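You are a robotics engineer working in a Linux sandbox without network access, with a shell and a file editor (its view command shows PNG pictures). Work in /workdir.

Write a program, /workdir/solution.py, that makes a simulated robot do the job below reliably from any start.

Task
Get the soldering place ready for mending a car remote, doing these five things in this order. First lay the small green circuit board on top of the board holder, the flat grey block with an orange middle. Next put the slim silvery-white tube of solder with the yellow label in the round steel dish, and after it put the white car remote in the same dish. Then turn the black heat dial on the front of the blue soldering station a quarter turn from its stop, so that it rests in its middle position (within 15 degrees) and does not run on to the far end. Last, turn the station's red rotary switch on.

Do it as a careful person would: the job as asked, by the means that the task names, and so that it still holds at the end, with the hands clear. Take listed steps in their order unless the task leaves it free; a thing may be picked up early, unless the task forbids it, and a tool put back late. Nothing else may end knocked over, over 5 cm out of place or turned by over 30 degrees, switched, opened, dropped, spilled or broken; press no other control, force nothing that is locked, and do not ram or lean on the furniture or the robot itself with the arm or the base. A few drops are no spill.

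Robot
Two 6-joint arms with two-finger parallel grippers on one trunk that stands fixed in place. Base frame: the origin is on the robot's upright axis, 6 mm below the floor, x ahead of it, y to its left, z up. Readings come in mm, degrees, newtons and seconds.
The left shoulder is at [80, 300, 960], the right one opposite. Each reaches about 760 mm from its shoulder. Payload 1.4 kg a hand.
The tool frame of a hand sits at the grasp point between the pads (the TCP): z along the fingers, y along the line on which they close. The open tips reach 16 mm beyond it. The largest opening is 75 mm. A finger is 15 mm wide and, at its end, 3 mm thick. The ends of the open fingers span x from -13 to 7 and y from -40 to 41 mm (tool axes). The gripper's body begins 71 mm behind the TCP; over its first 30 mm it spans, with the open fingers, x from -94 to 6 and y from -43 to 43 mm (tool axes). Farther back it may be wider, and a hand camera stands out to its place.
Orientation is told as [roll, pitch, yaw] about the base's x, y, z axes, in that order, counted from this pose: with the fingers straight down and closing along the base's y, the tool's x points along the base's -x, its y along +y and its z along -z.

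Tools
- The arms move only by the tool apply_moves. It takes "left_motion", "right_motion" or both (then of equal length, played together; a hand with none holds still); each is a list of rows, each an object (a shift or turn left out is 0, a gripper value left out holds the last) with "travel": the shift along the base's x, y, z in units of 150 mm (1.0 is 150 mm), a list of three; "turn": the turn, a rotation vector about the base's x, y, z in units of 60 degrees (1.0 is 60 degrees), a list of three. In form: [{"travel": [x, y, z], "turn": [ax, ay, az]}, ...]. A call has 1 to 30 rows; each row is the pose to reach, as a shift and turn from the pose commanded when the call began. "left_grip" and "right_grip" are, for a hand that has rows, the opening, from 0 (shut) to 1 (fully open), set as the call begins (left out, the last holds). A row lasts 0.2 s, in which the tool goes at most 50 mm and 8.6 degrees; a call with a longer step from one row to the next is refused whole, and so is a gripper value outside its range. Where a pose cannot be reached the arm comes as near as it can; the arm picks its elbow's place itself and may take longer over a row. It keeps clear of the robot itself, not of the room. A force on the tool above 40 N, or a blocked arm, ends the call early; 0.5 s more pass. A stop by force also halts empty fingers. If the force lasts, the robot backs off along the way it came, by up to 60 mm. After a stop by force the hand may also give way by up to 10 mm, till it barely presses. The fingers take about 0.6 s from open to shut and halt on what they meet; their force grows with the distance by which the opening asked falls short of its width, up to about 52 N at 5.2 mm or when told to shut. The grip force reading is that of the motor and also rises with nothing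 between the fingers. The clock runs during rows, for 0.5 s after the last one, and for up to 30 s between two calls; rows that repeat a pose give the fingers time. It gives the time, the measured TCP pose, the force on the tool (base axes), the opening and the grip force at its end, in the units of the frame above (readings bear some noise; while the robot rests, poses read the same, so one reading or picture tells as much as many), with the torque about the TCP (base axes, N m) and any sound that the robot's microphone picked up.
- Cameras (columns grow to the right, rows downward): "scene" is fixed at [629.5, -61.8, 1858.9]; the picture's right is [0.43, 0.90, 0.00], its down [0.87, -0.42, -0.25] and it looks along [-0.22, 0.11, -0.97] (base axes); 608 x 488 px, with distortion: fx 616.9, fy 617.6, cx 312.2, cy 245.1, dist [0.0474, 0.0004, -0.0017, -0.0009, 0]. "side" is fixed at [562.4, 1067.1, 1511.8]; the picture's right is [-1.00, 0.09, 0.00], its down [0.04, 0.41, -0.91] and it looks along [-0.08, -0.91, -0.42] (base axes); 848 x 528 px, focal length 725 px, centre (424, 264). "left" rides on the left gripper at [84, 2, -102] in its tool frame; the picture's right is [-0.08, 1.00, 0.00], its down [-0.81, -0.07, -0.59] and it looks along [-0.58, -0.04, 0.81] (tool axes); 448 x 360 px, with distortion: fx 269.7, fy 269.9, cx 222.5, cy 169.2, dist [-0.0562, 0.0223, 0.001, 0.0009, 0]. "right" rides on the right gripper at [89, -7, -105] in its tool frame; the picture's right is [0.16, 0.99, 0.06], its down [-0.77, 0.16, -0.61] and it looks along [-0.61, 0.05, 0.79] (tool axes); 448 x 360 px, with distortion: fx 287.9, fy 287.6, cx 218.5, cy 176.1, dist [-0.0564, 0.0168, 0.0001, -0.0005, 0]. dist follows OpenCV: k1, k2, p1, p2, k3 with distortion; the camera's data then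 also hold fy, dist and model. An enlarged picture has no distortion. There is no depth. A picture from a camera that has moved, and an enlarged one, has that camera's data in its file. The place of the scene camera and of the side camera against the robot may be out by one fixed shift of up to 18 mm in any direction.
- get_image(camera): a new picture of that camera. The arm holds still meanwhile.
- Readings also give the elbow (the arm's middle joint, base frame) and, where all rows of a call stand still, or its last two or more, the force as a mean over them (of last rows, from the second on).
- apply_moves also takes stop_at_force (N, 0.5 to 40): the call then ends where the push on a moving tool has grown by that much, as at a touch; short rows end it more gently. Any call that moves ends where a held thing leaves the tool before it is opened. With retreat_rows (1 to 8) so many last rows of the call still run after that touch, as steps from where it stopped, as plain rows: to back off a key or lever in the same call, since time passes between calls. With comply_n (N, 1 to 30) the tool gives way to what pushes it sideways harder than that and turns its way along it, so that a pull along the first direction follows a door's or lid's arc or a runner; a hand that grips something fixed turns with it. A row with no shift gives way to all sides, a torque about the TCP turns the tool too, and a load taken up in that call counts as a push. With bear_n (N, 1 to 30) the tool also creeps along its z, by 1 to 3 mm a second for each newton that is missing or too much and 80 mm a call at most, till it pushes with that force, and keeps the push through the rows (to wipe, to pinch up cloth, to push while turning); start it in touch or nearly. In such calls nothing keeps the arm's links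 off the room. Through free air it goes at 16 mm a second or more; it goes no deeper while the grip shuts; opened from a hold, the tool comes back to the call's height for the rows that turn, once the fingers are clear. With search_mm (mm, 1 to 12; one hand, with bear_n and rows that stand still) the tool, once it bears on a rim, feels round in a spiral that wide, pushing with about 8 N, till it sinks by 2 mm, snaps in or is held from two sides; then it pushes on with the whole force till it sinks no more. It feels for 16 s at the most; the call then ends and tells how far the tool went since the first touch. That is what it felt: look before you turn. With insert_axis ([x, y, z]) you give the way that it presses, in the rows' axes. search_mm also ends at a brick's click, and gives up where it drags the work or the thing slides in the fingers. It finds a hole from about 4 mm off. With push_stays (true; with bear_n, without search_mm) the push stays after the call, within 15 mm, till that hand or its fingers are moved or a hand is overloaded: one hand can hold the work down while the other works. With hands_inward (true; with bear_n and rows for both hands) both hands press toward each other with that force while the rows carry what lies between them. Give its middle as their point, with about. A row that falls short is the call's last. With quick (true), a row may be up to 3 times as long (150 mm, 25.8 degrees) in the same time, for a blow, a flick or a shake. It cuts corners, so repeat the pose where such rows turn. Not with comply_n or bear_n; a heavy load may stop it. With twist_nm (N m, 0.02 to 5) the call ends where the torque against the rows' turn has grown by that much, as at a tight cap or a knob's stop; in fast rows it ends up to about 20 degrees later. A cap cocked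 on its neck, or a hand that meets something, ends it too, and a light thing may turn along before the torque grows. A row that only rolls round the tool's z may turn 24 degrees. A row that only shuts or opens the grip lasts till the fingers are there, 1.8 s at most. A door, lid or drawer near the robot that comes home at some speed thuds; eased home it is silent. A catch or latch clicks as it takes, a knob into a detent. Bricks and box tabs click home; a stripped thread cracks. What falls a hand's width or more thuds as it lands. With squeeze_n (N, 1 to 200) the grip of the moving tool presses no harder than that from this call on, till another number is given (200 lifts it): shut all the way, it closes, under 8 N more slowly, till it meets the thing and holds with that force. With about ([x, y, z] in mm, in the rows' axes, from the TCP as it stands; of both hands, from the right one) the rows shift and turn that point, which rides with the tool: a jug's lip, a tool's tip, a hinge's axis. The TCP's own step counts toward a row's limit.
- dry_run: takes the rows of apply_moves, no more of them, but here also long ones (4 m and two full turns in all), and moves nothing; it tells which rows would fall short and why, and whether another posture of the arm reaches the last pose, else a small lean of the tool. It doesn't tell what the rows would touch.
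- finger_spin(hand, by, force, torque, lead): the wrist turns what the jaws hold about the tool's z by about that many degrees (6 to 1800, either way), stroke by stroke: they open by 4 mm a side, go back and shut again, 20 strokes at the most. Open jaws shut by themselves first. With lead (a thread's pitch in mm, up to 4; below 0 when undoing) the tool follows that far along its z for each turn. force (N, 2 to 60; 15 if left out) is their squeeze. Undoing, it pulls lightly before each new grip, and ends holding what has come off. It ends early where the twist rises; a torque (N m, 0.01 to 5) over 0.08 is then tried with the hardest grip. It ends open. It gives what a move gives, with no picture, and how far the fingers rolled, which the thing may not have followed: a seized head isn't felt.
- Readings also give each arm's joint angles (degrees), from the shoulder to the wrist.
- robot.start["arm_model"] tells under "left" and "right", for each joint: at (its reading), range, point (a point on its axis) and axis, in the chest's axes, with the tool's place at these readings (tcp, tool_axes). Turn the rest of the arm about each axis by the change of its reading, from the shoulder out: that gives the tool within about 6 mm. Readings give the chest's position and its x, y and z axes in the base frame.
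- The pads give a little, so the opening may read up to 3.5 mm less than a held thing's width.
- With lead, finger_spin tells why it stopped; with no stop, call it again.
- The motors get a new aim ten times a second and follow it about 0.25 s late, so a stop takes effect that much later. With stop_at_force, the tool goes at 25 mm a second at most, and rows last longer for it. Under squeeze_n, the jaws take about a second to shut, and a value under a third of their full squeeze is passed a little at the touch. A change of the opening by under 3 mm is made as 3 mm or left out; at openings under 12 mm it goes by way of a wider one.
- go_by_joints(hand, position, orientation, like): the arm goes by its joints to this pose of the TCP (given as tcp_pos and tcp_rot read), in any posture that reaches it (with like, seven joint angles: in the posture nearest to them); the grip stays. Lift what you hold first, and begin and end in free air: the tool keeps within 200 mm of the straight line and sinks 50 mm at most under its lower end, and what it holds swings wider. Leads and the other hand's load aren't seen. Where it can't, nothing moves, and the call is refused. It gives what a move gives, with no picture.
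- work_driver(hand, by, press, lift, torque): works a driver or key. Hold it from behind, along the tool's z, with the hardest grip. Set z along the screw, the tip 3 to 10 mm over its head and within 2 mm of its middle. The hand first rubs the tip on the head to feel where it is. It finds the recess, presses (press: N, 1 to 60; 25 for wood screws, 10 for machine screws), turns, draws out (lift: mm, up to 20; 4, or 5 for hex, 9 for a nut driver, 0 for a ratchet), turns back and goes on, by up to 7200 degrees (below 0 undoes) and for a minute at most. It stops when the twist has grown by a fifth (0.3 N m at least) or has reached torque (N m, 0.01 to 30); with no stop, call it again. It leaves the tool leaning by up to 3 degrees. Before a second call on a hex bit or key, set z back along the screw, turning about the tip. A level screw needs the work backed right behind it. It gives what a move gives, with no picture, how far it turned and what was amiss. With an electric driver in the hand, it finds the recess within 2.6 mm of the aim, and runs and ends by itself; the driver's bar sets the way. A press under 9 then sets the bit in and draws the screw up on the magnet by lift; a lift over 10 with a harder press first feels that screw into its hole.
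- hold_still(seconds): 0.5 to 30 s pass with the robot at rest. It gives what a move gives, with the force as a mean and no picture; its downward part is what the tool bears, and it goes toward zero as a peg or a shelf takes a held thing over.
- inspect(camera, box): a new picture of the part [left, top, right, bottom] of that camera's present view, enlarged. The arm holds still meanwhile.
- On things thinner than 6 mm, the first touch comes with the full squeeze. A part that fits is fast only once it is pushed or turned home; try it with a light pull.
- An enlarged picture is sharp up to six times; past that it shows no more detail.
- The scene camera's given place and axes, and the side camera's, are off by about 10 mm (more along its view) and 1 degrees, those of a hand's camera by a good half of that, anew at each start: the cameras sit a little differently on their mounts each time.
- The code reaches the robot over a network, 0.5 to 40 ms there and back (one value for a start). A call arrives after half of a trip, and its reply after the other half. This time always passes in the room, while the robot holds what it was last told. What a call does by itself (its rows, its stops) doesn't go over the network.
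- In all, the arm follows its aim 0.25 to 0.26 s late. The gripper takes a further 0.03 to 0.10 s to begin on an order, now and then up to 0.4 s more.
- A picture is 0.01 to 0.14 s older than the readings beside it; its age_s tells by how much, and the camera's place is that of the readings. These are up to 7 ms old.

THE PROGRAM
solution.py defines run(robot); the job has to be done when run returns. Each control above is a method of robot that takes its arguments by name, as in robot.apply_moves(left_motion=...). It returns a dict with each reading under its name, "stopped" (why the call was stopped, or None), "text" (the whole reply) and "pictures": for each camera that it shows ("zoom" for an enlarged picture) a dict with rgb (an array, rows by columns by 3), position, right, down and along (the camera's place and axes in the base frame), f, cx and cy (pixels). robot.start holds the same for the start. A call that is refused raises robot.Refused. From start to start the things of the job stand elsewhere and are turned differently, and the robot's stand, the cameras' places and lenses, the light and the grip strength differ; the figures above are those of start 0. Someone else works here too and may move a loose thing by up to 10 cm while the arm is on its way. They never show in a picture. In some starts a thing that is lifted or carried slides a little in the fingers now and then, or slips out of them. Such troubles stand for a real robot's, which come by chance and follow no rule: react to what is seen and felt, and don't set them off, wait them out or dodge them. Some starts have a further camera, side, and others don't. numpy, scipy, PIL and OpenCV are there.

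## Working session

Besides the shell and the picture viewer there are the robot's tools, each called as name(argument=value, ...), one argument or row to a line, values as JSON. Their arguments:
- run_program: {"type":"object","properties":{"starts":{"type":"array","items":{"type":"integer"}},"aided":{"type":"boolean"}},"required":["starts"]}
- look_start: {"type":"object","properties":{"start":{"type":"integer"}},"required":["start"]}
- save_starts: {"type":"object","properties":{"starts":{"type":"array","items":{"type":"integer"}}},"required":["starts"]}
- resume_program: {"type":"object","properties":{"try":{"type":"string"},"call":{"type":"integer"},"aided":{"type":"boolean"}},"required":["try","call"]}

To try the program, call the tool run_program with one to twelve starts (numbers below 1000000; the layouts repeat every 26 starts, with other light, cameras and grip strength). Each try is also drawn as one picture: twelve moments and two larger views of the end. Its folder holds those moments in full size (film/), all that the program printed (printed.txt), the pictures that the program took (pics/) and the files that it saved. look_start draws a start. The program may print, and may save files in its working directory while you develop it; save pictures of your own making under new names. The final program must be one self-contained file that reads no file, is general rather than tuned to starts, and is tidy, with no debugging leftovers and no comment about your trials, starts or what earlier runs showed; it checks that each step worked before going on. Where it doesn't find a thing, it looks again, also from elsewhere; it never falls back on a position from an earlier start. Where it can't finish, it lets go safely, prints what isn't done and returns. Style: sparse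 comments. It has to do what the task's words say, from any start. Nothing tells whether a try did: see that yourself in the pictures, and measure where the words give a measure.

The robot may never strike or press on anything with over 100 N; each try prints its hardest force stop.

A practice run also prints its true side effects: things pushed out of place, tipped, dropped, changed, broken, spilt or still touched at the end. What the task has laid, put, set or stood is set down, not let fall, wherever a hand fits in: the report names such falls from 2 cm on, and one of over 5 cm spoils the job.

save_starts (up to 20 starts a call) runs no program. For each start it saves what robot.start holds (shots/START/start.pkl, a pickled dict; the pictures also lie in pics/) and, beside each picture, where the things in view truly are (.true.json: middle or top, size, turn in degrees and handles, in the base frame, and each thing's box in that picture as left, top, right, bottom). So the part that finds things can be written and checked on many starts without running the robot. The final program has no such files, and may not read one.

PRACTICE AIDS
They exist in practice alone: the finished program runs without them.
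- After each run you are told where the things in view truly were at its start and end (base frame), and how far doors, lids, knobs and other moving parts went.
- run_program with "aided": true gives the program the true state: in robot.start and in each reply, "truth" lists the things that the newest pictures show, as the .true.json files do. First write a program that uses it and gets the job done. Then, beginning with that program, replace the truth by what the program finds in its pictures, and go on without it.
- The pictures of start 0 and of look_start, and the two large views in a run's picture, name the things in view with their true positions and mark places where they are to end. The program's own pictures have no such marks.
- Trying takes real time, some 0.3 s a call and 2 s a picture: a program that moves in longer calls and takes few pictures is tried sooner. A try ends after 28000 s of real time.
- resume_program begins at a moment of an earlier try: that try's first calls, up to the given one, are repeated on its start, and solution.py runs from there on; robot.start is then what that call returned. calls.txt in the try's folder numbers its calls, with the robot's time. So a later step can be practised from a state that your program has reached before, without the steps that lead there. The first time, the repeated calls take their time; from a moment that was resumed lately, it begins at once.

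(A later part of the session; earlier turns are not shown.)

```bash
cd /workdir && cat src/g_knobs.py src/h_run.py src/dev.py dev/out.sh
```

```text
# ---------------------------------------------------------------- working the knobs

NEAR_PANEL = [Station.name, Dish.name, Tube.name, Remote.name, "leads"]


def crowding(clear):
    return np.where(clear < 0, 1e4, 0.5 * np.maximum(11 - clear, 0) ** 2 + 30 * np.maximum(3 - clear, 0))


class Stroke:
    """The directions from which an arm can pinch a knob's fin while that goes through some angles and places.

    With an even quarter the fingers lie on the fin's faces, with an odd one on its ends.
    """

    HEADS, PITCHES = np.meshgrid(np.arange(-40, 41, 5.0), np.arange(10.5, 49, 1.5), indexing="ij")
    SWAY = np.add.outer([2.0, 0, 2], [1.5, 0.5, 0, 0.5, 1.5])
    BACK, TILTS = 19.0, ((12, 34), (10, 28))

    def __init__(self, place, arm, knob, quarter, angles, offsets, unfinished):
        station = place.station
        self.arm, self.knob, self.dish, self.ends = arm, knob, place.dish, quarter % 2
        self.span = (knob.thickness, knob.length)[self.ends]
        self.opening = self.span + (12, 17)[self.ends]
        self.unfinished, self.way = unfinished, offsets[-1] - offsets[0]
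        self.kind, self.pulls = (knob, arm, quarter, bool(self.way.any())), self.way[0] < 0
        fin = about("x", angles - 90 * quarter)[:, None, None]
        z = hand_axes(self.HEADS, 90 - self.PITCHES)[..., 2] + 0 * fin[..., 2]
        y = unit(unit(fin[..., 1] - z * np.sum(z * fin[..., 1], -1, keepdims=True)) + unit(np.cross(fin[..., 2], z)))
        x = np.cross(y, z)
        lead = (self.span / 2 + 2) * np.abs(y[..., :1]) + 6.5 * np.abs(x[..., :1])
        middle, deepest = ((4.5, 12.0), (9.0, 18.5))[self.ends]
        local = knob.middle + [middle - Knob.FRONT, 0, 0] + z * ((deepest - middle - lead) / z[..., :1] - TIP) + x
        self.points = station.point(local) + offsets[:, None, None]
        self.axes = about("z", station.yaw) @ np.stack([x, y, z], -1)
        tilt, rake = np.degrees(np.arcsin([np.abs(y[..., 0]), -x[..., 0]]))
        tilt[0] += 8 * (not self.ends)
        easy_tilt, most_tilt = (6, 14.5) if self.pulls else self.TILTS[self.ends]
        self.usable = (tilt < most_tilt) & (rake > -25) & (rake < 43 - 18 * np.abs(x[..., 1]))
        self.usable &= arm.reaches(self.points, self.axes, 1, 2)
        points, axes = self.points[self.usable], self.axes[self.usable]
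        middles, radii = arm.balls(points, axes, self.opening)
        middles, self.radii = middles[:, radii > 6], np.tile(radii[radii > 6], 2)
        self.middles = np.concatenate([middles, middles - self.BACK * axes[:, None, :, 2]], 1)
        above = self.middles[..., 2] - place.room.bench - self.radii
        clear = np.minimum(place.room.distance(self.middles, ["bench", *NEAR_PANEL]) - self.radii, 2.5 * above + 2)
        stretch = np.maximum(14 - inverse(arm.sign, points, axes)[1], 0)
        self.costs = (40 + 35 * self.pulls) * (np.maximum(tilt - easy_tilt, 0) / (most_tilt - easy_tilt)) ** 3 + 1e4 * ~self.usable
        self.costs += 0.05 * self.ends * np.maximum(np.abs(rake) - 10, 0) ** 2
        self.costs[self.usable] += crowding(clear.min(1)) + 0.15 * stretch ** 2

    def totals(self, dish_foot):
        """The least cost of getting to each step in each direction."""
        off = self.middles - dish_foot
        clear = block_distance(np.hypot(off[..., 0], off[..., 1]) - self.dish.size[0] / 2, off[..., 2] - self.dish.height)
        totals = self.costs.copy()
        totals[self.usable] += crowding((clear - self.radii).min(1) - 1)
        for step in range(1, len(totals)):
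            totals[step] += ndimage.grey_erosion(totals[step - 1], structure=-self.SWAY, mode="nearest")
        return totals + self.unfinished[:, None, None]

    def cost(self, dish_foot):
        return self.totals(dish_foot).min()

    def poses(self):
        totals = self.totals(self.dish.foot)
        steps = [np.unravel_index(totals.argmin(), totals.shape)]
        while steps[0][0]:
            step, head, pitch = steps[0]
            near = np.pad(totals[step - 1], ((1, 1), (2, 2)), constant_values=np.inf)[head:head + 3, pitch:pitch + 5]
            row, column = np.unravel_index((near + self.SWAY).argmin(), near.shape)
            steps.insert(0, (step - 1, head + row - 1, pitch + column - 2))
        print('   stroke', self.arm.side, self.knob.name, 'ends' * self.ends, totals.min().round(), [(int(self.HEADS[s[1:]]), int(self.PITCHES[s[1:]])) for s in steps])  #DEV
        return [(self.points[step], self.axes[step]) for step in steps]


class Panel:
    """Turns the knobs. Where the hand does not fit in or reach, it first shifts the dish or draws the station nearer."""

    ON, LIMIT, KEEP_DISH, KEEP_STATION = 90.0, 2000.0, 42.0, 32.0

    def __init__(self, place):
        self.place, self.rig, self.station, self.dish = place, place.rig, place.station, place.dish
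        self.displaced = {self.dish: np.zeros(3), self.station: np.zeros(3)}
        self.mover = Mover(place, place.dish)
        self.failures = Counter()

    def feasible(self, strokes):
        return [stroke for stroke in strokes if stroke.cost(np.zeros(3)) < self.LIMIT]

    def turns(self, knob, offset):
        """Strokes that take a knob over the hump between two detents; the nearer to the next one, the better."""
        strokes = []
        for (quarter, head_start), arm in itertools.product([(0, 8), (1, 0), (1, -9), (2, 8)], self.rig.arms):
            angles = np.linspace(knob.angle + head_start * np.sign(self.ON - knob.angle), self.ON, 11)
            short = np.abs(angles - self.ON) + min(head_start, 0)
            unfinished = np.where(short < 0.42 * abs(self.ON - knob.angle), 0.04 * short ** 2 - min(head_start, 0), 1e4)
            unfinished += (80 + unfinished) * self.failures[knob, arm, quarter, False]
            if abs(angles[0] - 90 * quarter) < 110:
                strokes.append(Stroke(self.place, arm, knob, quarter, angles, offset[None], unfinished))
        return self.feasible(strokes)

    def drags(self, offset):
        strokes, offsets = [], np.linspace(0, 1, 4)[:, None] * offset
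        for knob, quarter, arm in itertools.product(self.station.knobs, range(-1, 3), self.rig.arms):
            already_set = knob is self.station.dial and knob.angle > 45
            askew = np.cross(offset, unit(self.station.point(knob.middle - [50, -29, 0] + [-20, 0, 0]) - self.station.origin))[2]
            unfinished = np.r_[[1e4] * 3, 20 * already_set + 0.02 * askew ** 2 + 80 * self.failures[knob, arm, quarter, True]]
            if abs(knob.angle - 90 * quarter) < 110:
                strokes.append(Stroke(self.place, arm, knob, quarter, np.full(4, knob.angle), offsets, unfinished))
        return self.feasible(strokes)

    def plan_room(self):
        """The cheapest offsets of dish and station with which the knobs can be turned."""
        knobs = [knob for knob in self.station.knobs if knob.angle != self.ON]
        lengths, angles = np.r_[[[0, 0]], box_corners([20, 38, 60, 80, 100, 130], range(0, 360, 30))].T
        shifts = lengths[:, None] * heading(angles)
        must_return = np.linalg.norm(shifts + self.displaced[self.dish], axis=1) > self.KEEP_DISH - 3
        efforts = np.r_[0, (35 + 0.4 * lengths + 90 * must_return + 0.3 * self.mover.shift_costs(shifts).min((0, 2)))[1:]]
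        best = self.LIMIT, None, None
        for distance, aside in [(0, 0), *itertools.product(range(20, 101, 10), (-15, 10))]:
            pull, effort = -distance * heading(aside), (45 + 1.2 * distance) * (distance > 0)
            if effort > best[0]:
                break
            if distance and self.place.room.distance(self.station.hull() + pull, ["bench", *NEAR_PANEL]).min() < 8:
                continue
            groups = [self.turns(knob, pull) for knob in knobs] + ([self.drags(pull)] if distance else [])
            floors = [min((stroke.cost(np.zeros(3)) for stroke in group), default=np.inf) for group in groups]
            apart = self.place.aside(self.station, self.dish.foot + shifts - pull) - self.dish.size[0] / 2
            for k in np.argsort(efforts):
                total = effort + efforts[k] + sum(floors) + crowding(apart[k] - 8) * (distance + k > 0)
                for group, floor in zip(groups, floors):
                    if total < best[0]:
                        total += min(stroke.cost(self.dish.foot + shifts[k]) for stroke in group) - floor
                if total < best[0]:
                    best = total, shifts[k], pull
        print('room', *[v is not None and np.round(v) for v in best])  #DEV
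        if best[1] is None:
            raise Trouble("no hand can get at the station's knobs")
        return best[1:]

    def track(self, action, *arguments):
        """Runs an action and notes how far it has displaced dish and station."""
        before = {thing: thing.hull().mean(0) for thing in self.displaced}
        action(*arguments)
        if self.dish not in self.place.survey(self.dish, self.station):
            self.place.seek(self.dish)
        for thing in self.displaced:
            self.displaced[thing] += (thing.hull().mean(0) - before[thing]) * [1, 1, 0]
        print('   displaced', *[v[:2].round() for v in self.displaced.values()], self.station.origin.round(), round(self.station.yaw), [(t['now'], t['pivot'], round(bearing(t['axis']))) for n, t in self.rig.robot.truth.items() if n.endswith(('heat dial', 'station switch'))])  #DEV

    def aim(self, arm, knob, reach):
        """Reads a knob's angle, and corrects the arm's calibration by where its camera sees the knob."""
        view = self.rig.hand_view(arm, self.station.point(knob.middle - [Knob.FRONT / 2, 0, 0]), 45)
        found = self.station.sight(view, knob, reach)
        if found is not None:
            arm.shift, angle = arm.shift - found[0], found[1]
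            knob.angle = 90.0 * round(angle / 90) if abs(wrap(angle, 90)) < 11 else angle
        return found is not None

    def pinch(self, stroke, point, axes):
        """Brings the fingers onto the fin from above and shuts them; False if they do not hold it."""
        arm, knob, angle, inward = stroke.arm, stroke.knob, stroke.knob.angle, axes[:, 2]
        self.rig.placed_view(arm)
        if not self.aim(arm, knob, 12) or abs(knob.angle - angle) > 15:
            return False
        before = point - Stroke.BACK * inward
        if not (arm.glide((before + 20 * UP, axes), (before, axes), step=8) and self.aim(arm, knob, 8)):
            return False
        arm.settle(before, axes, 1.5, 2)
        for _ in range(3):
            if not arm.glide((point, axes), step=5):
                return False
            self.aim(arm, knob, 4)
            arm.settle(point, axes, 1.2, 2)
            arm.relax()
            arm.grip(0, 7, squeeze_n=200 if stroke.ends or stroke.pulls else 35)
            print('   pinched', arm.gap, (arm.pose()[0] - point).round(1))  #DEV
            if arm.adrift or arm.gap < stroke.span + 6.5 or stroke.ends:
                return not arm.adrift and arm.gap > stroke.span - 5
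            arm.grip(stroke.opening)
            point = point - 3 * inward
        return False

    def work(self, strokes):
        """Runs the best of some strokes and reads the knob's angle after it."""
        stroke = min(strokes, key=lambda stroke: stroke.cost(self.dish.foot), default=None)
        if stroke is None or stroke.cost(self.dish.foot) > self.LIMIT:
            return
        arm, knob, ((point, axes), *poses) = stroke.arm, stroke.knob, stroke.poses()
        self.failures[stroke.kind] += 1
        if not arm.travel(self.place.room, point - 30 * axes[:, 2] + 40 * UP, axes, gap=stroke.opening):
            return
        if self.pinch(stroke, point, axes):
            start = arm.pose()[0]
            if not stroke.way.any():
                arm.glide(*poses, step=6)
            elif arm.haul(stroke.way, 3.5 * stroke.pulls):
                self.station.origin = self.station.origin + (arm.pose()[0] - start) * [1, 1, 0]
                self.failures[stroke.kind] -= np.linalg.norm(arm.pose()[0] - start) > 10
            print('   worked', arm.gap, (arm.pose()[0] - poses[-1][0]).round(1), turn_between(poses[-1][1], arm.pose()[1]).round(1))  #DEV
        arm.relax()
        arm.grip(stroke.opening + 4)
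        point, axes = arm.pose()
        arm.glide((point - Stroke.BACK * axes[:, 2], axes), (point - 30 * axes[:, 2] + 30 * UP, axes), step=8)
        arm.grip(FULL_GAP)
        self.aim(arm, knob, 12)

    def turn_on(self, knob):
        """Brings a knob to a quarter turn from its stop."""
        self.track(self.place.park)
        for tries_left in range(10, -1, -1):
            if knob.angle == self.ON:
                return
            if not tries_left:
                raise Trouble(f"the {knob.name} does not turn")
            shift, pull = self.plan_room()
            if shift.any():
                self.track(self.mover.shift, shift)
            else:
                self.track(self.work, self.drags(pull) if pull.any() else self.turns(knob, pull))

    def tidy(self):
        """Puts back what had to be moved far."""
        for _ in range(4):
            if np.linalg.norm(self.displaced[self.station]) > self.KEEP_STATION:
                ways = (self.drags(-share * self.displaced[self.station]) for share in (1.0, 0.85, 0.7, 0.5))
                self.track(self.work, next((strokes for strokes in ways if any(
                    stroke.cost(self.dish.foot) < 200 for stroke in strokes)), []))
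        for _ in range(4):
            if np.linalg.norm(self.displaced[self.dish]) > self.KEEP_DISH:
                ways = box_corners(*[range(-24, 25, 8)] * 2, [0])
                costs = self.mover.shift_costs(ways - self.displaced[self.dish]).min((0, 2)) + 2 * np.linalg.norm(ways, axis=1)
                self.track(self.mover.shift, ways[costs.argmin()] - self.displaced[self.dish])
        for thing, offset in self.displaced.items():
            if np.linalg.norm(offset) > 48:
                raise Trouble(f"the {thing.name} is not back in its place")


# ---------------------------------------------------------------- the job

def run(robot):
    rig = Rig(robot)
    place = Workplace(rig)
    panel = Panel(place)
    steps = [("calibrating the cameras", rig.calibrate),
             ("the board on the holder", place.stow, place.board, place.holder),
             ("the solder in the dish", place.stow, place.tube, place.dish),
             ("the remote in the dish", place.stow, place.remote, place.dish),
             ("the heat dial in its middle position", panel.turn_on, place.station.dial),
             ("the red switch on", panel.turn_on, place.station.switch)]
    for done, (_, action, *arguments) in enumerate(steps):
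        if not attempt(action, *arguments):
            print("Not done:", ", ".join(step[0] for step in steps[done:]))
            break
        checkpoint(robot, panel, str(done))  #DEV
    attempt(panel.tidy)
    attempt(place.park)


def attempt(action, *arguments):
    try:
        action(*arguments)
    except Trouble as trouble:
        print("Gave up:", trouble)
        return False
    return True


# DEV harness
import pickle, time
np.set_printoptions(suppress=True, linewidth=200, precision=2)
class Rec:
    def __init__(s, robot):
        s.r = robot; s.start = robot.start; s.Refused = robot.Refused; s.log = [('start', {}, robot.start)]
        s.truth = {t['name']: t for t in robot.start.get('truth', [])}
    def __getattr__(s, name):
        def call(**kw):
            o = getattr(s.r, name)(**kw)
            s.log.append((name, pickle.loads(pickle.dumps(kw)), o))
            s.truth.update({t['name']: t for t in o.get('truth') or []})
            extra = [l for l in o['text'].split('\n') if not l.startswith(('left_', 'right_', 'time', 'chest', 'stops so far', 'stopped in')) and 'joints allow' not in l]
            if name not in ('inspect', 'get_image') and (extra or o['stopped']): print('  !!', len(s.log) - 1, (o['stopped'] or '')[:90], *extra)
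            return o
        return call
class _P(pickle.Pickler):
    def persistent_id(s, o):
        if isinstance(o, Rec): return 'ROBOT'
        n = getattr(o, '__name__', None) if callable(o) else None
        if isinstance(n, str) and globals().get(n) is o and getattr(o, '__module__', None) == Rec.__module__: return n
def checkpoint(robot, state, tag=''):
    print('checkpoint', tag, len(robot.log) - 1)
    _P(open(f'ckpt_{tag}.pkl', 'wb')).dump(state)
def restore(robot, path):
    class U(pickle.Unpickler):
        def persistent_load(s, n): return robot if n == 'ROBOT' else globals()[n]
    return U(open(path, 'rb')).load()
_main = globals().get('experiment') or run
def run(robot):
    rec = Rec(robot); t0 = time.process_time()
    try: _main(rec)
    except Exception:
        import traceback; print('CRASH', traceback.format_exc()[-700:])
    finally:
        pickle.dump(rec.log, open('log.pkl', 'wb')); print('cpu', round(time.process_time() - t0))
        print('\n' * 3000)
#!/bin/bash
for r in "$@"; do echo "== $r"; grep -v '^$' /workdir/runs/$r/printed.txt | tr -s ' ' | sed 's/\[ /[/g;s/, /,/g;s/\.0\b//g' | cut -c1-200; done
```

run_program(
  starts=[111,114,120,123,106,104],
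  aided=true,
)

```text
start 111: the program ran to its end; ended at 500 s after 302 calls; force stops 0; side effects: none; picture: runs/020_start111/film.png
truly, at the start (base frame, mm): remote circuit board middle [460.0, -250.0, 896.0], turned 179.0 degrees; board holder middle [572.0, -344.0, 905.0], turned -27.0 degrees; solder dispenser middle [554.0, -142.0, 903.0], turned -101.0 degrees; steel parts dish middle [577.0, 147.0, 918.0], turned -126.0 degrees; car remote middle [477.0, -11.0, 901.0], turned 111.0 degrees; soldering heat dial middle [797.0, 44.0, 925.0], turned to 0.0 degrees (shut 0.0, open 180.0); soldering station switch middle [792.0, -14.0, 925.0], turned to 0.0 degrees (shut 0.0, open 90.0); grimy lock cylinder middle [567.0, 330.0, 911.0], turned 6.0 degrees; grimy lock cylinder middle [621.0, 263.0, 911.0], turned 71.0 degrees; service bench drivers drawer middle [655.0, 384.0, 784.0], slid to 0.0 (shut 0.0, open 320.0); service bench pliers drawer middle [581.0, -358.0, 784.0], slid to 0.0 (shut 0.0, open 320.0); ultrasonic start key middle [647.0, 503.0, 965.0], slid to -0.0 (shut 0.0, open 3.0); soldering iron lead middle [682.0, 39.0, 902.0]; iron rest middle [721.0, -218.0, 924.0], turned -96.0 degrees; soldering iron middle [719.0, -233.0, 944.0], turned -96.0 degrees
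truly, at the end (base frame, mm): remote circuit board middle [573.0, -346.0, 915.0], turned 153.0 degrees; board holder middle [572.0, -344.0, 905.0], turned -27.0 degrees; solder dispenser middle [579.0, 167.0, 917.0], turned 162.0 degrees; steel parts dish middle [579.0, 154.0, 916.0], turned -129.0 degrees; car remote middle [576.0, 127.0, 915.0], turned 164.0 degrees; soldering heat dial middle [802.0, 38.0, 925.0], turned to 89.5 degrees (shut 0.0, open 180.0); soldering station switch middle [800.0, -20.0, 925.0], turned to 89.5 degrees (shut 0.0, open 90.0); grimy lock cylinder middle [567.0, 330.0, 911.0], turned 6.0 degrees
truly, parts that move: soldering heat dial turns from 0 (shut) to 180 (open) degrees: 0 at the start, 0 to 91.1 on the way, 89.5 at the end; soldering station switch turns from 0 (shut) to 90 (open) degrees: 0 at the start, 0 to 89.5 on the way, 89.5 at the end; service bench drivers drawer slides from 0 (shut) to 320 (open) mm: 0 at the start, 0 to 0 on the way, 0 at the end; service bench pliers drawer slides from 0 (shut) to 320 (open) mm: 0 at the start, 0 to 0 on the way, 0 at the end; ultrasonic start key slides from 0 (shut) to 3 (open) mm: -0 at the start, -0 to -0 on the way, -0 at the end; drill press guard turns from 0 (shut) to 110 (open) degrees: 0 at the start, 0 to 0 on the way, 0 at the end; ultrasonic cleaner lid turns from 0 (shut) to 95 (open) degrees: -0 at the start, -0 to -0 on the way, -0 at the end; drill press chuck turns from 0 (shut) to 360 (open) degrees: 0 at the start, 0 to 0 on the way, 0 at the end

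start 114: the program ran to its end; ended at 587 s after 345 calls; force stops 0; side effects: none; picture: runs/020_start114/film.png
truly, at the start (base frame, mm): remote circuit board middle [477.0, -20.0, 909.0], turned -83.0 degrees; board holder middle [633.0, -208.0, 919.0], turned -83.0 degrees; solder dispenser middle [669.0, 105.0, 916.0], turned -16.0 degrees; steel parts dish middle [658.0, 284.0, 931.0], turned -92.0 degrees; car remote middle [499.0, 102.0, 915.0], turned -37.0 degrees; soldering heat dial middle [798.0, 246.0, 938.0], turned to 0.0 degrees (shut 0.0, open 180.0); soldering station switch middle [802.0, 188.0, 938.0], turned to 0.0 degrees (shut 0.0, open 90.0); service bench pliers drawer middle [652.0, -186.0, 797.0], slid to 0.0 (shut 0.0, open 320.0); grimy lock cylinder middle [544.0, 465.0, 924.0], turned 70.0 degrees; grimy lock cylinder middle [512.0, 535.0, 924.0], turned 54.0 degrees; soldering iron lead middle [685.0, 222.0, 915.0]; service bench drivers drawer middle [601.0, 557.0, 797.0], slid to 0.0 (shut 0.0, open 320.0); drill press guard middle [710.0, -596.0, 1013.0], turned to 0.0 degrees (shut 0.0, open 110.0)
truly, at the end (base frame, mm): remote circuit board middle [634.0, -208.0, 929.0], turned -83.0 degrees; board holder middle [633.0, -208.0, 919.0], turned -83.0 degrees; solder dispenser middle [666.0, 287.0, 934.0], turned -33.0 degrees; steel parts dish middle [659.0, 284.0, 933.0], turned -104.0 degrees; car remote middle [647.0, 250.0, 933.0], turned -30.0 degrees; soldering heat dial middle [788.0, 230.0, 938.0], turned to 89.9 degrees (shut 0.0, open 180.0); soldering station switch middle [805.0, 174.0, 938.0], turned to 90.0 degrees (shut 0.0, open 90.0); grimy lock cylinder middle [512.0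, 535.0, 924.0], turned 54.0 degrees; grimy lock cylinder middle [544.0, 465.0, 924.0], turned 70.0 degrees
truly, parts that move: soldering heat dial turns from 0 (shut) to 180 (open) degrees: 0 at the start, 0 to 89.9 on the way, 89.9 at the end; soldering station switch turns from 0 (shut) to 90 (open) degrees: 0 at the start, 0 to 90 on the way, 90 at the end; service bench pliers drawer slides from 0 (shut) to 320 (open) mm: 0 at the start, 0 to 0 on the way, 0 at the end; service bench drivers drawer slides from 0 (shut) to 320 (open) mm: 0 at the start, 0 to 0 on the way, 0 at the end; drill press guard turns from 0 (shut) to 110 (open) degrees: 0 at the start, 0 to 0 on the way, 0 at the end; drill press chuck turns from 0 (shut) to 360 (open) degrees: 0 at the start, 0 to 0 on the way, 0 at the end; ultrasonic start key slides from 0 (shut) to 3 (open) mm: -0 at the start, -0 to -0 on the way, -0 at the end; shell one drawer slides from 0 (shut) to 110 (open) mm: 0 at the start, 0 to 0 on the way, 0 at the end

start 120: the program ran to its end; ended at 415 s after 238 calls; force stops 0; side effects: none; picture: runs/020_start120/film.png
truly, at the start (base frame, mm): remote circuit board middle [545.0, -88.0, 899.0], turned 72.0 degrees; board holder middle [639.0, -211.0, 908.0], turned 134.0 degrees; solder dispenser middle [543.0, 46.0, 905.0], turned 60.0 degrees; steel parts dish middle [522.0, 200.0, 918.0], turned 99.0 degrees; car remote middle [465.0, -47.0, 904.0], turned 96.0 degrees; soldering heat dial middle [779.0, 118.0, 927.0], turned to 0.0 degrees (shut 0.0, open 180.0); soldering station switch middle [786.0, 61.0, 927.0], turned to 0.0 degrees (shut 0.0, open 90.0); grimy lock cylinder middle [477.0, 431.0, 913.0], turned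 -46.0 degrees; service bench pliers drawer middle [653.0, -319.0, 786.0], slid to 0.0 (shut 0.0, open 320.0); grimy lock cylinder middle [605.0, 296.0, 913.0], turned 28.0 degrees; service bench drivers drawer middle [569.0, 421.0, 786.0], slid to 0.0 (shut 0.0, open 320.0); ultrasonic start key middle [536.0, 536.0, 967.0], slid to -0.0 (shut 0.0, open 3.0); iron rest middle [760.0, -154.0, 926.0], turned -84.0 degrees; soldering iron middle [762.0, -169.0, 946.0], turned -84.0 degrees; soldering iron lead middle [668.0, 89.0, 904.0]
truly, at the end (base frame, mm): remote circuit board middle [571.0, -193.0, 917.0], turned 134.0 degrees; board holder middle [570.0, -193.0, 908.0], turned 134.0 degrees; solder dispenser middle [534.0, 226.0, 919.0], turned 70.0 degrees; steel parts dish middle [517.0, 231.0, 918.0], turned 94.0 degrees; car remote middle [494.0, 250.0, 918.0], turned -123.0 degrees; soldering heat dial middle [751.0, 126.0, 927.0], turned to 90.1 degrees (shut 0.0, open 180.0); soldering station switch middle [756.0, 69.0, 927.0], turned to 90.0 degrees (shut 0.0, open 90.0); grimy lock cylinder middle [477.0, 431.0, 913.0], turned -46.0 degrees; ultrasonic start key middle [536.0, 536.0, 967.0], slid to -0.0 (shut 0.0, open 3.0); sponge middle [443.0, 777.0, 914.0]
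truly, parts that move: soldering heat dial turns from 0 (shut) to 180 (open) degrees: 0 at the start, 0 to 90.1 on the way, 90.1 at the end; soldering station switch turns from 0 (shut) to 90 (open) degrees: 0 at the start, 0 to 90 on the way, 90 at the end; service bench pliers drawer slides from 0 (shut) to 320 (open) mm: 0 at the start, 0 to 0 on the way, 0 at the end; service bench drivers drawer slides from 0 (shut) to 320 (open) mm: 0 at the start, 0 to 0 on the way, 0 at the end; ultrasonic start key slides from 0 (shut) to 3 (open) mm: -0 at the start, -0 to -0 on the way, -0 at the end; ultrasonic cleaner lid turns from 0 (shut) to 95 (open) degrees: -0 at the start, -0 to -0 on the way, -0 at the end; shell one drawer slides from 0 (shut) to 110 (open) mm: 0 at the start, 0 to 0 on the way, 0 at the end; strike five drawer slides from 0 (shut) to 110 (open) mm: 0 at the start, 0 to 0 on the way, 0 at the end

start 123: the program ran to its end; ended at 429 s after 228 calls; force stops 9, the hardest at 41 N; side effects: none; picture: runs/020_start123/film.png
truly, at the start (base frame, mm): remote circuit board middle [597.0, -178.0, 910.0], turned -4.0 degrees; board holder middle [596.0, -281.0, 919.0], turned 121.0 degrees; solder dispenser middle [589.0, -45.0, 916.0], turned -32.0 degrees; steel parts dish middle [568.0, 152.0, 931.0], turned 65.0 degrees; car remote middle [498.0, -41.0, 915.0], turned -41.0 degrees; soldering heat dial middle [801.0, 82.0, 938.0], turned to 0.0 degrees (shut 0.0, open 180.0); soldering station switch middle [804.0, 25.0, 938.0], turned to 0.0 degrees (shut 0.0, open 90.0); grimy lock cylinder middle [509.0, 398.0, 924.0], turned 7.0 degrees; service bench pliers drawer middle [649.0, -347.0, 797.0], slid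 to 0.0 (shut 0.0, open 320.0); grimy lock cylinder middle [611.0, 365.0, 924.0], turned 79.0 degrees; service bench drivers drawer middle [608.0, 397.0, 797.0], slid to 0.0 (shut 0.0, open 320.0); ultrasonic start key middle [582.0, 513.0, 978.0], slid to -0.0 (shut 0.0, open 3.0); iron rest middle [766.0, -188.0, 937.0], turned -87.0 degrees; soldering iron middle [767.0, -203.0, 957.0], turned -87.0 degrees
truly, at the end (base frame, mm): remote circuit board middle [596.0, -279.0, 930.0], turned -58.0 degrees; board holder middle [596.0, -281.0, 919.0], turned 121.0 degrees; solder dispenser middle [579.0, 159.0, 930.0], turned -65.0 degrees; steel parts dish middle [566.0, 156.0, 929.0], turned 60.0 degrees; car remote middle [546.0, 138.0, 929.0], turned -63.0 degrees; soldering heat dial middle [801.0, 82.0, 938.0], turned to 0.0 degrees (shut 0.0, open 180.0); soldering station switch middle [804.0, 25.0, 938.0], turned to 0.0 degrees (shut 0.0, open 90.0); grimy lock cylinder middle [509.0, 398.0, 924.0], turned 7.0 degrees; ultrasonic start key middle [582.0, 513.0, 978.0], slid to -0.0 (shut 0.0, open 3.0); sponge middle [503.0, 759.0, 924.0]; grimy lock cylinder middle [611.0, 365.0, 924.0], turned 79.0 degrees
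truly, parts that move: soldering heat dial turns from 0 (shut) to 180 (open) degrees: 0 at the start, 0 to 0 on the way, 0 at the end; soldering station switch turns from 0 (shut) to 90 (open) degrees: 0 at the start, 0 to 0 on the way, 0 at the end; service bench pliers drawer slides from 0 (shut) to 320 (open) mm: 0 at the start, 0 to 0 on the way, 0 at the end; service bench drivers drawer slides from 0 (shut) to 320 (open) mm: 0 at the start, 0 to 0 on the way, 0 at the end; ultrasonic start key slides from 0 (shut) to 3 (open) mm: -0 at the start, -0 to -0 on the way, -0 at the end; ultrasonic cleaner lid turns from 0 (shut) to 95 (open) degrees: -0 at the start, -0 to -0 on the way, -0 at the end

start 106: the program ran to its end; ended at 436 s after 257 calls; force stops 1, the hardest at 40 N; side effects: none; picture: runs/020_start106/film.png
truly, at the start (base frame, mm): remote circuit board middle [427.0, -205.0, 899.0], turned -112.0 degrees; board holder middle [445.0, -346.0, 908.0], turned -65.0 degrees; solder dispenser middle [519.0, -90.0, 905.0], turned -75.0 degrees; steel parts dish middle [504.0, 131.0, 918.0], turned 159.0 degrees; car remote middle [434.0, -42.0, 904.0], turned 73.0 degrees; soldering heat dial middle [754.0, 11.0, 927.0], turned to 0.0 degrees (shut 0.0, open 180.0); soldering station switch middle [748.0, -47.0, 927.0], turned to 0.0 degrees (shut 0.0, open 90.0); grimy lock cylinder middle [478.0, 328.0, 913.0], turned -61.0 degrees; service bench pliers drawer middle [538.0, -390.0, 786.0], slid to 0.0 (shut 0.0, open 320.0); grimy lock cylinder middle [617.0, 320.0, 913.0], turned 18.0 degrees; service bench drivers drawer middle [611.0, 351.0, 786.0], slid to 0.0 (shut 0.0, open 320.0); ultrasonic start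 key middle [604.0, 470.0, 967.0], slid to -0.0 (shut 0.0, open 3.0); iron rest middle [677.0, -251.0, 926.0], turned -96.0 degrees; soldering iron middle [676.0, -266.0, 946.0], turned -96.0 degrees; soldering iron lead middle [638.0, 7.0, 904.0]
truly, at the end (base frame, mm): remote circuit board middle [446.0, -346.0, 917.0], turned 116.0 degrees; board holder middle [445.0, -346.0, 908.0], turned -65.0 degrees; solder dispenser middle [496.0, 165.0, 919.0], turned -46.0 degrees; steel parts dish middle [485.0, 158.0, 918.0], turned 159.0 degrees; car remote middle [465.0, 139.0, 918.0], turned 134.0 degrees; soldering heat dial middle [744.0, 13.0, 927.0], turned to 89.9 degrees (shut 0.0, open 180.0); soldering station switch middle [747.0, -45.0, 927.0], turned to 90.0 degrees (shut 0.0, open 90.0); grimy lock cylinder middle [478.0, 328.0, 913.0], turned -61.0 degrees; ultrasonic start key middle [604.0, 470.0, 967.0], slid to -0.0 (shut 0.0, open 3.0); grimy lock cylinder middle [617.0, 320.0, 913.0], turned 18.0 degrees; drill press guard middle [527.0, -804.0, 1002.0], turned to 0.0 degrees (shut 0.0, open 110.0); service bench pliers drawer middle [538.0, -390.0, 786.0], slid to 0.0 (shut 0.0, open 320.0)
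truly, parts that move: soldering heat dial turns from 0 (shut) to 180 (open) degrees: 0 at the start, 0 to 89.9 on the way, 89.9 at the end; soldering station switch turns from 0 (shut) to 90 (open) degrees: 0 at the start, 0 to 90 on the way, 90 at the end; service bench pliers drawer slides from 0 (shut) to 320 (open) mm: 0 at the start, 0 to 0 on the way, 0 at the end; service bench drivers drawer slides from 0 (shut) to 320 (open) mm: 0 at the start, 0 to 0 on the way, 0 at the end; ultrasonic start key slides from 0 (shut) to 3 (open) mm: -0 at the start, -0 to -0 on the way, -0 at the end; drill press guard turns from 0 (shut) to 110 (open) degrees: 0 at the start, 0 to 0 on the way, 0 at the end; ultrasonic cleaner lid turns from 0 (shut) to 95 (open) degrees: -0 at the start, -0 to -0 on the way, -0 at the end; shell two drawer slides from 0 (shut) to 110 (open) mm: 0 at the start, 0 to 0 on the way, 0 at the end

start 104: the program ran to its end; ended at 448 s after 259 calls; force stops 0; side effects: none; picture: runs/020_start104/film.png
truly, at the start (base frame, mm): remote circuit board middle [496.0, -139.0, 907.0], turned 94.0 degrees; board holder middle [462.0, -231.0, 917.0], turned -39.0 degrees; solder dispenser middle [492.0, -69.0, 914.0], turned -175.0 degrees; steel parts dish middle [526.0, 208.0, 927.0], turned -172.0 degrees; car remote middle [455.0, 69.0, 913.0], turned 43.0 degrees; soldering heat dial middle [741.0, 95.0, 936.0], turned to 0.0 degrees (shut 0.0, open 180.0); soldering station switch middle [741.0, 37.0, 936.0], turned to 0.0 degrees (shut 0.0, open 90.0); grimy lock cylinder middle [433.0, 392.0, 922.0], turned 4.0 degrees; service bench pliers drawer middle [564.0, -325.0, 795.0], slid to 0.0 (shut 0.0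, open 320.0); service bench drivers drawer middle [567.0, 420.0, 795.0], slid to 0.0 (shut 0.0, open 320.0); grimy lock cylinder middle [603.0, 353.0, 922.0], turned 16.0 degrees; soldering iron lead middle [629.0, 85.0, 913.0]; iron rest middle [690.0, -173.0, 935.0], turned -90.0 degrees; soldering iron middle [690.0, -188.0, 955.0], turned -90.0 degrees
truly, at the end (base frame, mm): remote circuit board middle [461.0, -230.0, 927.0], turned -38.0 degrees; board holder middle [462.0, -231.0, 917.0], turned -39.0 degrees; solder dispenser middle [527.0, 256.0, 928.0], turned 164.0 degrees; steel parts dish middle [523.0, 244.0, 927.0], turned -174.0 degrees; car remote middle [517.0, 221.0, 927.0], turned -14.0 degrees; soldering heat dial middle [730.0, 79.0, 936.0], turned to 89.2 degrees (shut 0.0, open 180.0); soldering station switch middle [744.0, 23.0, 936.0], turned to 90.0 degrees (shut 0.0, open 90.0); grimy lock cylinder middle [433.0, 392.0, 922.0], turned 4.0 degrees; grimy lock cylinder middle [603.0, 353.0, 922.0], turned 16.0 degrees
truly, parts that move: soldering heat dial turns from 0 (shut) to 180 (open) degrees: 0 at the start, 0 to 89.2 on the way, 89.2 at the end; soldering station switch turns from 0 (shut) to 90 (open) degrees: 0 at the start, 0 to 90 on the way, 90 at the end; service bench pliers drawer slides from 0 (shut) to 320 (open) mm: 0 at the start, 0 to 0 on the way, 0 at the end; service bench drivers drawer slides from 0 (shut) to 320 (open) mm: 0 at the start, 0 to 0 on the way, 0 at the end; drill press guard turns from 0 (shut) to 110 (open) degrees: 0 at the start, 0 to 0 on the way, 0 at the end; ultrasonic cleaner lid turns from 0 (shut) to 95 (open) degrees: -0 at the start, -0 to -0 on the way, -0 at the end; ultrasonic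 start key slides from 0 (shut) to 3 (open) mm: -0 at the start, -0 to -0 on the way, -0 at the end; shell two drawer slides from 0 (shut) to 110 (open) mm: 0 at the start, 0 to 0 on the way, 0 at the end
```

```bash
cd /workdir; dev/out.sh 020_start123 | grep -v 'settle\|haul' | head -90
```

```text
== 020_start123
scene [-26.9 1. 5.4 0.2 0.6 0.8 10.6] 2
checkpoint 0 39
plan circuit board right cost 30 z [0.74 0. -0.67] None
 confirm circuit board 0.99 [0.5 -0.4 0. ] -0.2
 shut 24.8 [1.7 1.3 0.9]
 carry cost 8
 confirm board holder 0.96 [1.4 -3.9 0. ] -0.3
 set down [0.1 1.1 -1.3] 24.8
 fit circuit board 0.99 [593.02 -278.2 924.58] 121.26 [44. 26.] [1.3 2.3 -11.5]
 fit circuit board 0.98 [591.48 -277.63 929.58] -58.71 [44. 26.] [-1.5 0.6 5. ]
checkpoint 1 65
plan solder tube left cost 11 z [0.67 0. -0.74] None
 confirm solder tube 0.97 [1.1 -1.1 0. ] -0
 shut 15.4 [-1. -0.8 -0.6]
 carry cost 10
 confirm steel dish 0.84 [-0.3 4. 0. ] 0
 set down [1. 0.3 2.2] 15.4
checkpoint 2 90
plan car remote left cost 16 z [0.5 0. -0.87] None
 confirm car remote 0.97 [-0.5 0.3 0. ] -0
 shut 31.5 [0.2 0.9 -0.5]
 carry cost 12
 confirm steel dish 0.85 [0.3 0.4 0. ] 0
 set down [1.8 -1.1 2.7] 31.5
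checkpoint 3 113
 displaced [0. 0.] [0. -1.] [806. 89. 941.] 5 [(0,[811,83,938],3),(0,[814,25,938],3)]
room 518 [-50. 87. 0.] [-97. 26. -0.]
shift steel dish [-50. 87. 0.] cost 0
 confirm steel dish 0.85 [-0.6 0.2 0. ] 0
 shut 2.5 [4.5 -1.4 5.6]
 fit steel dish 0.92 [506.49 234.31 910.58] 0 [150. 150.] [-3.2 -10.1 0. ]
 displaced [-53. 77.] [0. -1.] [806. 89. 941.] 5 [(0,[811,83,938],3),(0,[814,25,938],3)]
room 381 [0. 0. 0.] [-97. 26. -0.]
 stroke left heat dial ends 156 [(10,12),(15,12),(15,12),(15,12)]
 !! 136 stopped in row 21 (left hand): the force on the tool passed its limit at 41 N (the reading
 displaced [-53. 77.] [0. -1.] [806. 90. 941.] 5 [(0,[811,83,938],3),(0,[814,25,938],3)]
room 446 [0. 0. 0.] [-58. 16. -0.]
 stroke left heat dial ends 150 [(-15,12),(-15,12),(-15,12),(-15,12)]
 !! 144 stopped in row 22 (left hand): the force on the tool passed its limit at 40 N (the reading
 displaced [-53. 77.] [0. -1.] [806. 89. 941.] 5 [(0,[811,83,938],3),(0,[814,25,938],3)]
room 461 [0. 0. 0.] [-97. 26. -0.]
 stroke left heat dial ends 235 [(10,12),(15,12),(15,12),(15,12)]
 !! 152 stopped in row 21 (left hand): the force on the tool passed its limit at 40 N (the reading
 displaced [-53. 77.] [0. -1.] [806. 90. 941.] 5 [(0,[811,83,938],3),(0,[814,25,938],3)]
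room 526 [0. 0. 0.] [-58. 16. -0.]
 stroke left heat dial ends 230 [(-15,12),(-15,12),(-15,12),(-15,12)]
 !! 160 stopped in row 23 (left hand): the force on the tool passed its limit at 40 N (the reading
 displaced [-53. 77.] [0. -1.] [806. 89. 941.] 5 [(0,[811,83,938],3),(0,[814,25,938],3)]
room 541 [0. 0. 0.] [-97. 26. -0.]
 stroke left heat dial ends 315 [(10,12),(15,12),(15,12),(15,12)]
 !! 168 stopped in row 21 (left hand): the force on the tool passed its limit at 40 N (the reading
 displaced [-53. 77.] [0. -1.] [806. 89. 941.] 5 [(0,[811,83,938],3),(0,[814,25,938],3)]
room 606 [0. 0. 0.] [-58. 16. -0.]
 stroke left heat dial ends 310 [(-15,12),(-15,12),(-15,12),(-15,12)]
 !! 176 stopped in row 22 (left hand): the force on the tool passed its limit at 40 N (the reading
 displaced [-53. 77.] [0. -1.] [806. 89. 941.] 5 [(0,[811,83,938],3),(0,[814,25,938],3)]
room 620 [0. 0. 0.] [-97. 26. -0.]
 stroke left heat dial ends 395 [(10,12),(15,12),(15,12),(15,12)]
 !! 184 stopped in row 22 (left hand): the force on the tool passed its limit at 40 N (the reading
 displaced [-53. 77.] [0. -1.] [806. 90. 941.] 5 [(0,[811,83,938],3),(0,[814,25,938],3)]
room 686 [0. 0. 0.] [-58. 16. -0.]
 stroke left heat dial ends 390 [(-15,12),(-15,12),(-15,12),(-15,12)]
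 !! 192 stopped in row 23 (left hand): the force on the tool passed its limit at 40 N (the reading
 displaced [-53. 77.] [0. -1.] [806. 90. 941.] 5 [(0,[811,83,938],3),(0,[814,25,938],3)]
room 701 [0. 0. 0.] [-97. 26. -0.]
 stroke left heat dial ends 476 [(10,12),(15,12),(15,12),(20,12)]
 !! 200 stopped in row 22 (left hand): the force on the tool passed its limit at 41 N (the reading
 displaced [-53. 77.] [0. -1.] [806. 90. 941.] 5 [(0,[811,83,938],3),(0,[814,25,938],3)]
Gave up: the heat dial does not turn
Not done: the heat dial in its middle position,the red switch on
shift steel dish [53. -77. 0.] cost 0
 confirm steel dish 0.89 [-0.8 1. 0. ] 0
 shut 4.4 [2.5 0.3 0.1]
 displaced [-2. 3.] [0. -1.] [806. 89. 941.] 5 [(0,[811,83,938],3),(0,[814,25,938],3)]
cpu 100
```

View /workdir/runs/020_start123/film.png

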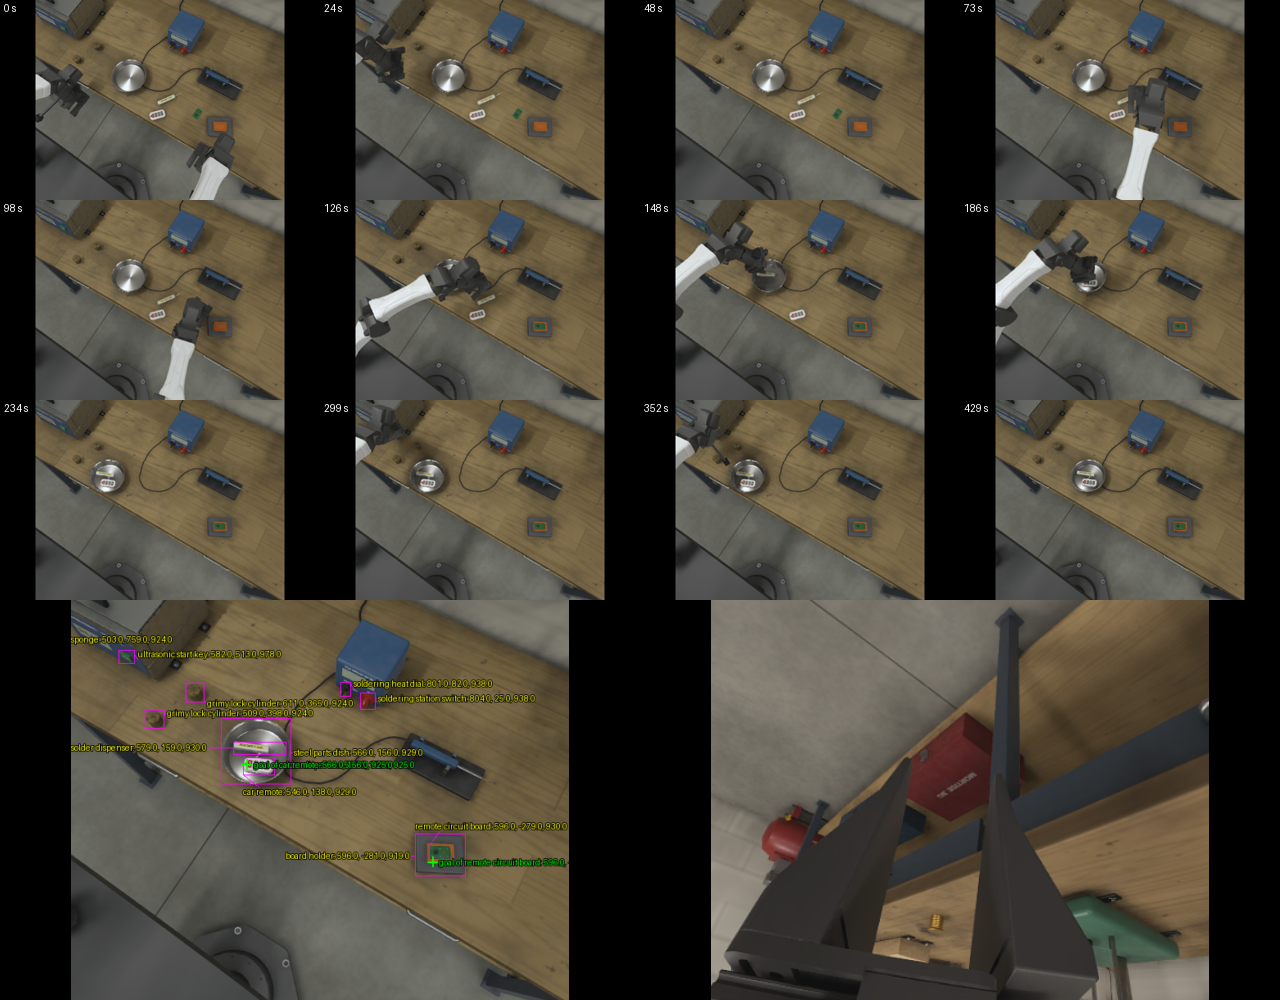

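```bash
cd /workdir && cat > /tmp/q.py <<'E'
import pickle,sys,numpy as np
log=pickle.load(open('runs/020_start123/log.pkl','rb'))
for k in (135,136,137,138,144):
    n,kw,o=log[k]
    print(k,n,len(kw.get('left_motion',[])),o['stopped'],o.get('left_tcp_pos'),o.get('left_tcp_rot'),o.get('left_wrist_force'),o.get('left_joint angles'),o.get('left_elbow'))
print(log[136][2]['text'])
E
python3 /tmp/q.py; cat dev/replay.py | head -60
```

```text
135 inspect 0 None None None None None None
136 apply_moves 30 stopped in row 21 (left hand): the force on the tool passed its limit at 41 N (the readings are from after the stop); the commanded pose is now the measured one [551.5, 454.5, 1003.9] [-14.5, -50.0, 84.6] [3.3, -0.4, 1.5] [-8.3, 30.0, 0.0, 70.6, 45.4, 131.4, 56.4] [210.9, 322.3, 1188.9]
137 apply_moves 5 None [570.2, 453.8, 1057.6] [-24.9, -47.8, 91.5] [-7.2, -0.7, -3.4] [-9.0, 31.1, 0.0, 58.4, 50.8, 127.7, 57.3] [214.1, 324.0, 1186.0]
138 go_by_joints 0 None [570.6, 453.6, 1059.2] [-25.1, -47.9, 91.6] [1.7, -0.4, 1.9] [-8.9, 31.1, 0.0, 58.1, 51.0, 127.7, 57.3] [214.1, 324.0, 1186.0]
144 apply_moves 30 stopped in row 22 (left hand): the force on the tool passed its limit at 40 N (the readings are from after the stop); the commanded pose is now the measured one [558.3, 485.5, 1019.1] [45.8, -14.0, -33.6] [-2.8, -0.7, 0.1] [-10.0, 29.3, 0.0, 73.0, 35.4, 113.8, -47.0] [207.0, 326.1, 1190.0]
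time: 245.7
left_tcp_pos: [551.5, 454.5, 1003.9]
left_tcp_rot: [-14.5, -50.0, 84.6]
left_wrist_force: [3.3, -0.4, 1.5]
left_torque: [0.11, 0.08, 0.05]
left_finger_gap: 39.6
left_finger_force: 0.0
left_joint angles: [-8.3, 30.0, 0.0, 70.6, 45.4, 131.4, 56.4]
left_elbow: [210.9, 322.3, 1188.9]
right_tcp_pos: [217.0, -507.3, 1050.1]
right_tcp_rot: [-1.3, -17.1, -51.2]
right_wrist_force: [-0.2, 1.1, -0.2]
right_torque: [-0.01, 0.04, -0.04]
right_finger_gap: 33.8
right_finger_force: 0.1
right_joint angles: [-51.9, -6.7, 0.0, 94.2, 75.4, 91.1, -0.7]
right_elbow: [53.1, -291.9, 1222.0]
left joints allow a turn about the tool's z of: [180.0, -60.0]
chest position: [0.4, 0.0, 960.1]
chest axes: [[1.0, -0.0009, -0.0001], [0.0009, 1.0, -0.0001], [0.0001, 0.0001, 1.0]]
stops so far: 1, the hardest at 41 N
stopped in row 21 (left hand): the force on the tool passed its limit at 41 N (the readings are from after the stop); the commanded pose is now the measured one
import pickle,numpy as np,io,contextlib
from sol import *
np.set_printoptions(suppress=True,linewidth=200,precision=2)
class Replay:
    Refused=KeyError
    def __init__(s,run):
        s.log=pickle.load(open(f'/workdir/runs/{run}/log.pkl','rb'));s.start=s.log[0][2];s.i=0
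    def __getattr__(s,name):
        def call(**kw):
            s.i+=1
            if s.log[s.i][0]!=name: raise RuntimeError(f'replay diverged at {s.i}: {name} vs {s.log[s.i][0]}')
            return s.log[s.i][2]
        return call
def views(run,scene_fit,fits):
    """every picture of a run with its calibrated camera"""
    r=Replay(run);rig=Rig(r);rig.scene_fit=scene_fit
    for a,f in zip(rig.arms,fits): a.fit=f
    out=[]
    for i,(n,kw,o) in enumerate(r.log):
        if 'left_tcp_pos' in o:
            for a in rig.arms: a.read(o)
        if n in('get_image','inspect'):
            c=kw['camera'];v=View(list(o['pictures'].values())[0])
            if c=='scene': v=v.moved(scene_fit)
            elif c!='side': v=rig.mounted(rig.arms[c=='right'],v)
            v.cam=c;v.i=i;v.zoom=n=='inspect';v.poses=[a.pose() for a in rig.arms];v.gaps=[a.gap for a in rig.arms];v.truth={t['name']:t for t in o.get('truth') or []}
            out.append(v)
    return rig,out
def rect(v,o,ex,ey,x0,x1,y0,y1,s,step=10):
    H=v.lens@v.axes.T@np.c_[ex/s,ey/s,o+x0*ex+y0*ey-v.place]
    im=cv2.warpPerspective(v.rgb,H,(int((x1-x0)*s),int((y1-y0)*s)),flags=cv2.INTER_LINEAR|cv2.WARP_INVERSE_MAP)
    im=np.clip(im*1.7,0,255).astype(np.uint8);g=im.copy()
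    for x in range(int(np.ceil(x0/step))*step,x1,step):
        cv2.line(g,(int((x-x0)*s),0),(int((x-x0)*s),9999),(255,255,0) if x else (255,0,0));cv2.putText(im,str(x),(int((x-x0)*s),10),0,.33,(255,255,255))
    for y in range(int(np.ceil(y0/step))*step,y1,step):
        cv2.line(g,(0,int((y-y0)*s)),(9999,int((y-y0)*s)),(255,255,0) if y else (255,0,0));cv2.putText(im,str(y),(0,int((y-y0)*s)),0,.33,(255,255,255))
    return cv2.addWeighted(im,.75,g,.25,0)
def save(ims,f='/tmp/a.png',cols=None):
    cols=cols or len(ims);rows=[ims[i:i+cols] for i in range(0,len(ims),cols)]
    R=[np.hstack([np.pad(i,((0,max(j.shape[0] for j in r)-i.shape[0]),(0,2),(0,0))) for i in r]) for r in rows]
    cv2.imwrite(f,np.vstack([np.pad(r,((0,2),(0,max(j.shape[1] for j in R)-r.shape[1]),(0,0))) for r in R])[...,::-1])
def restore(run,tag):
    import sol
    class U(pickle.Unpickler):
        def persistent_load(s,n): return None if n=='ROBOT' else getattr(sol,n)
    return U(open(f'/workdir/runs/{run}/ckpt_{tag}.pkl','rb')).load()
```

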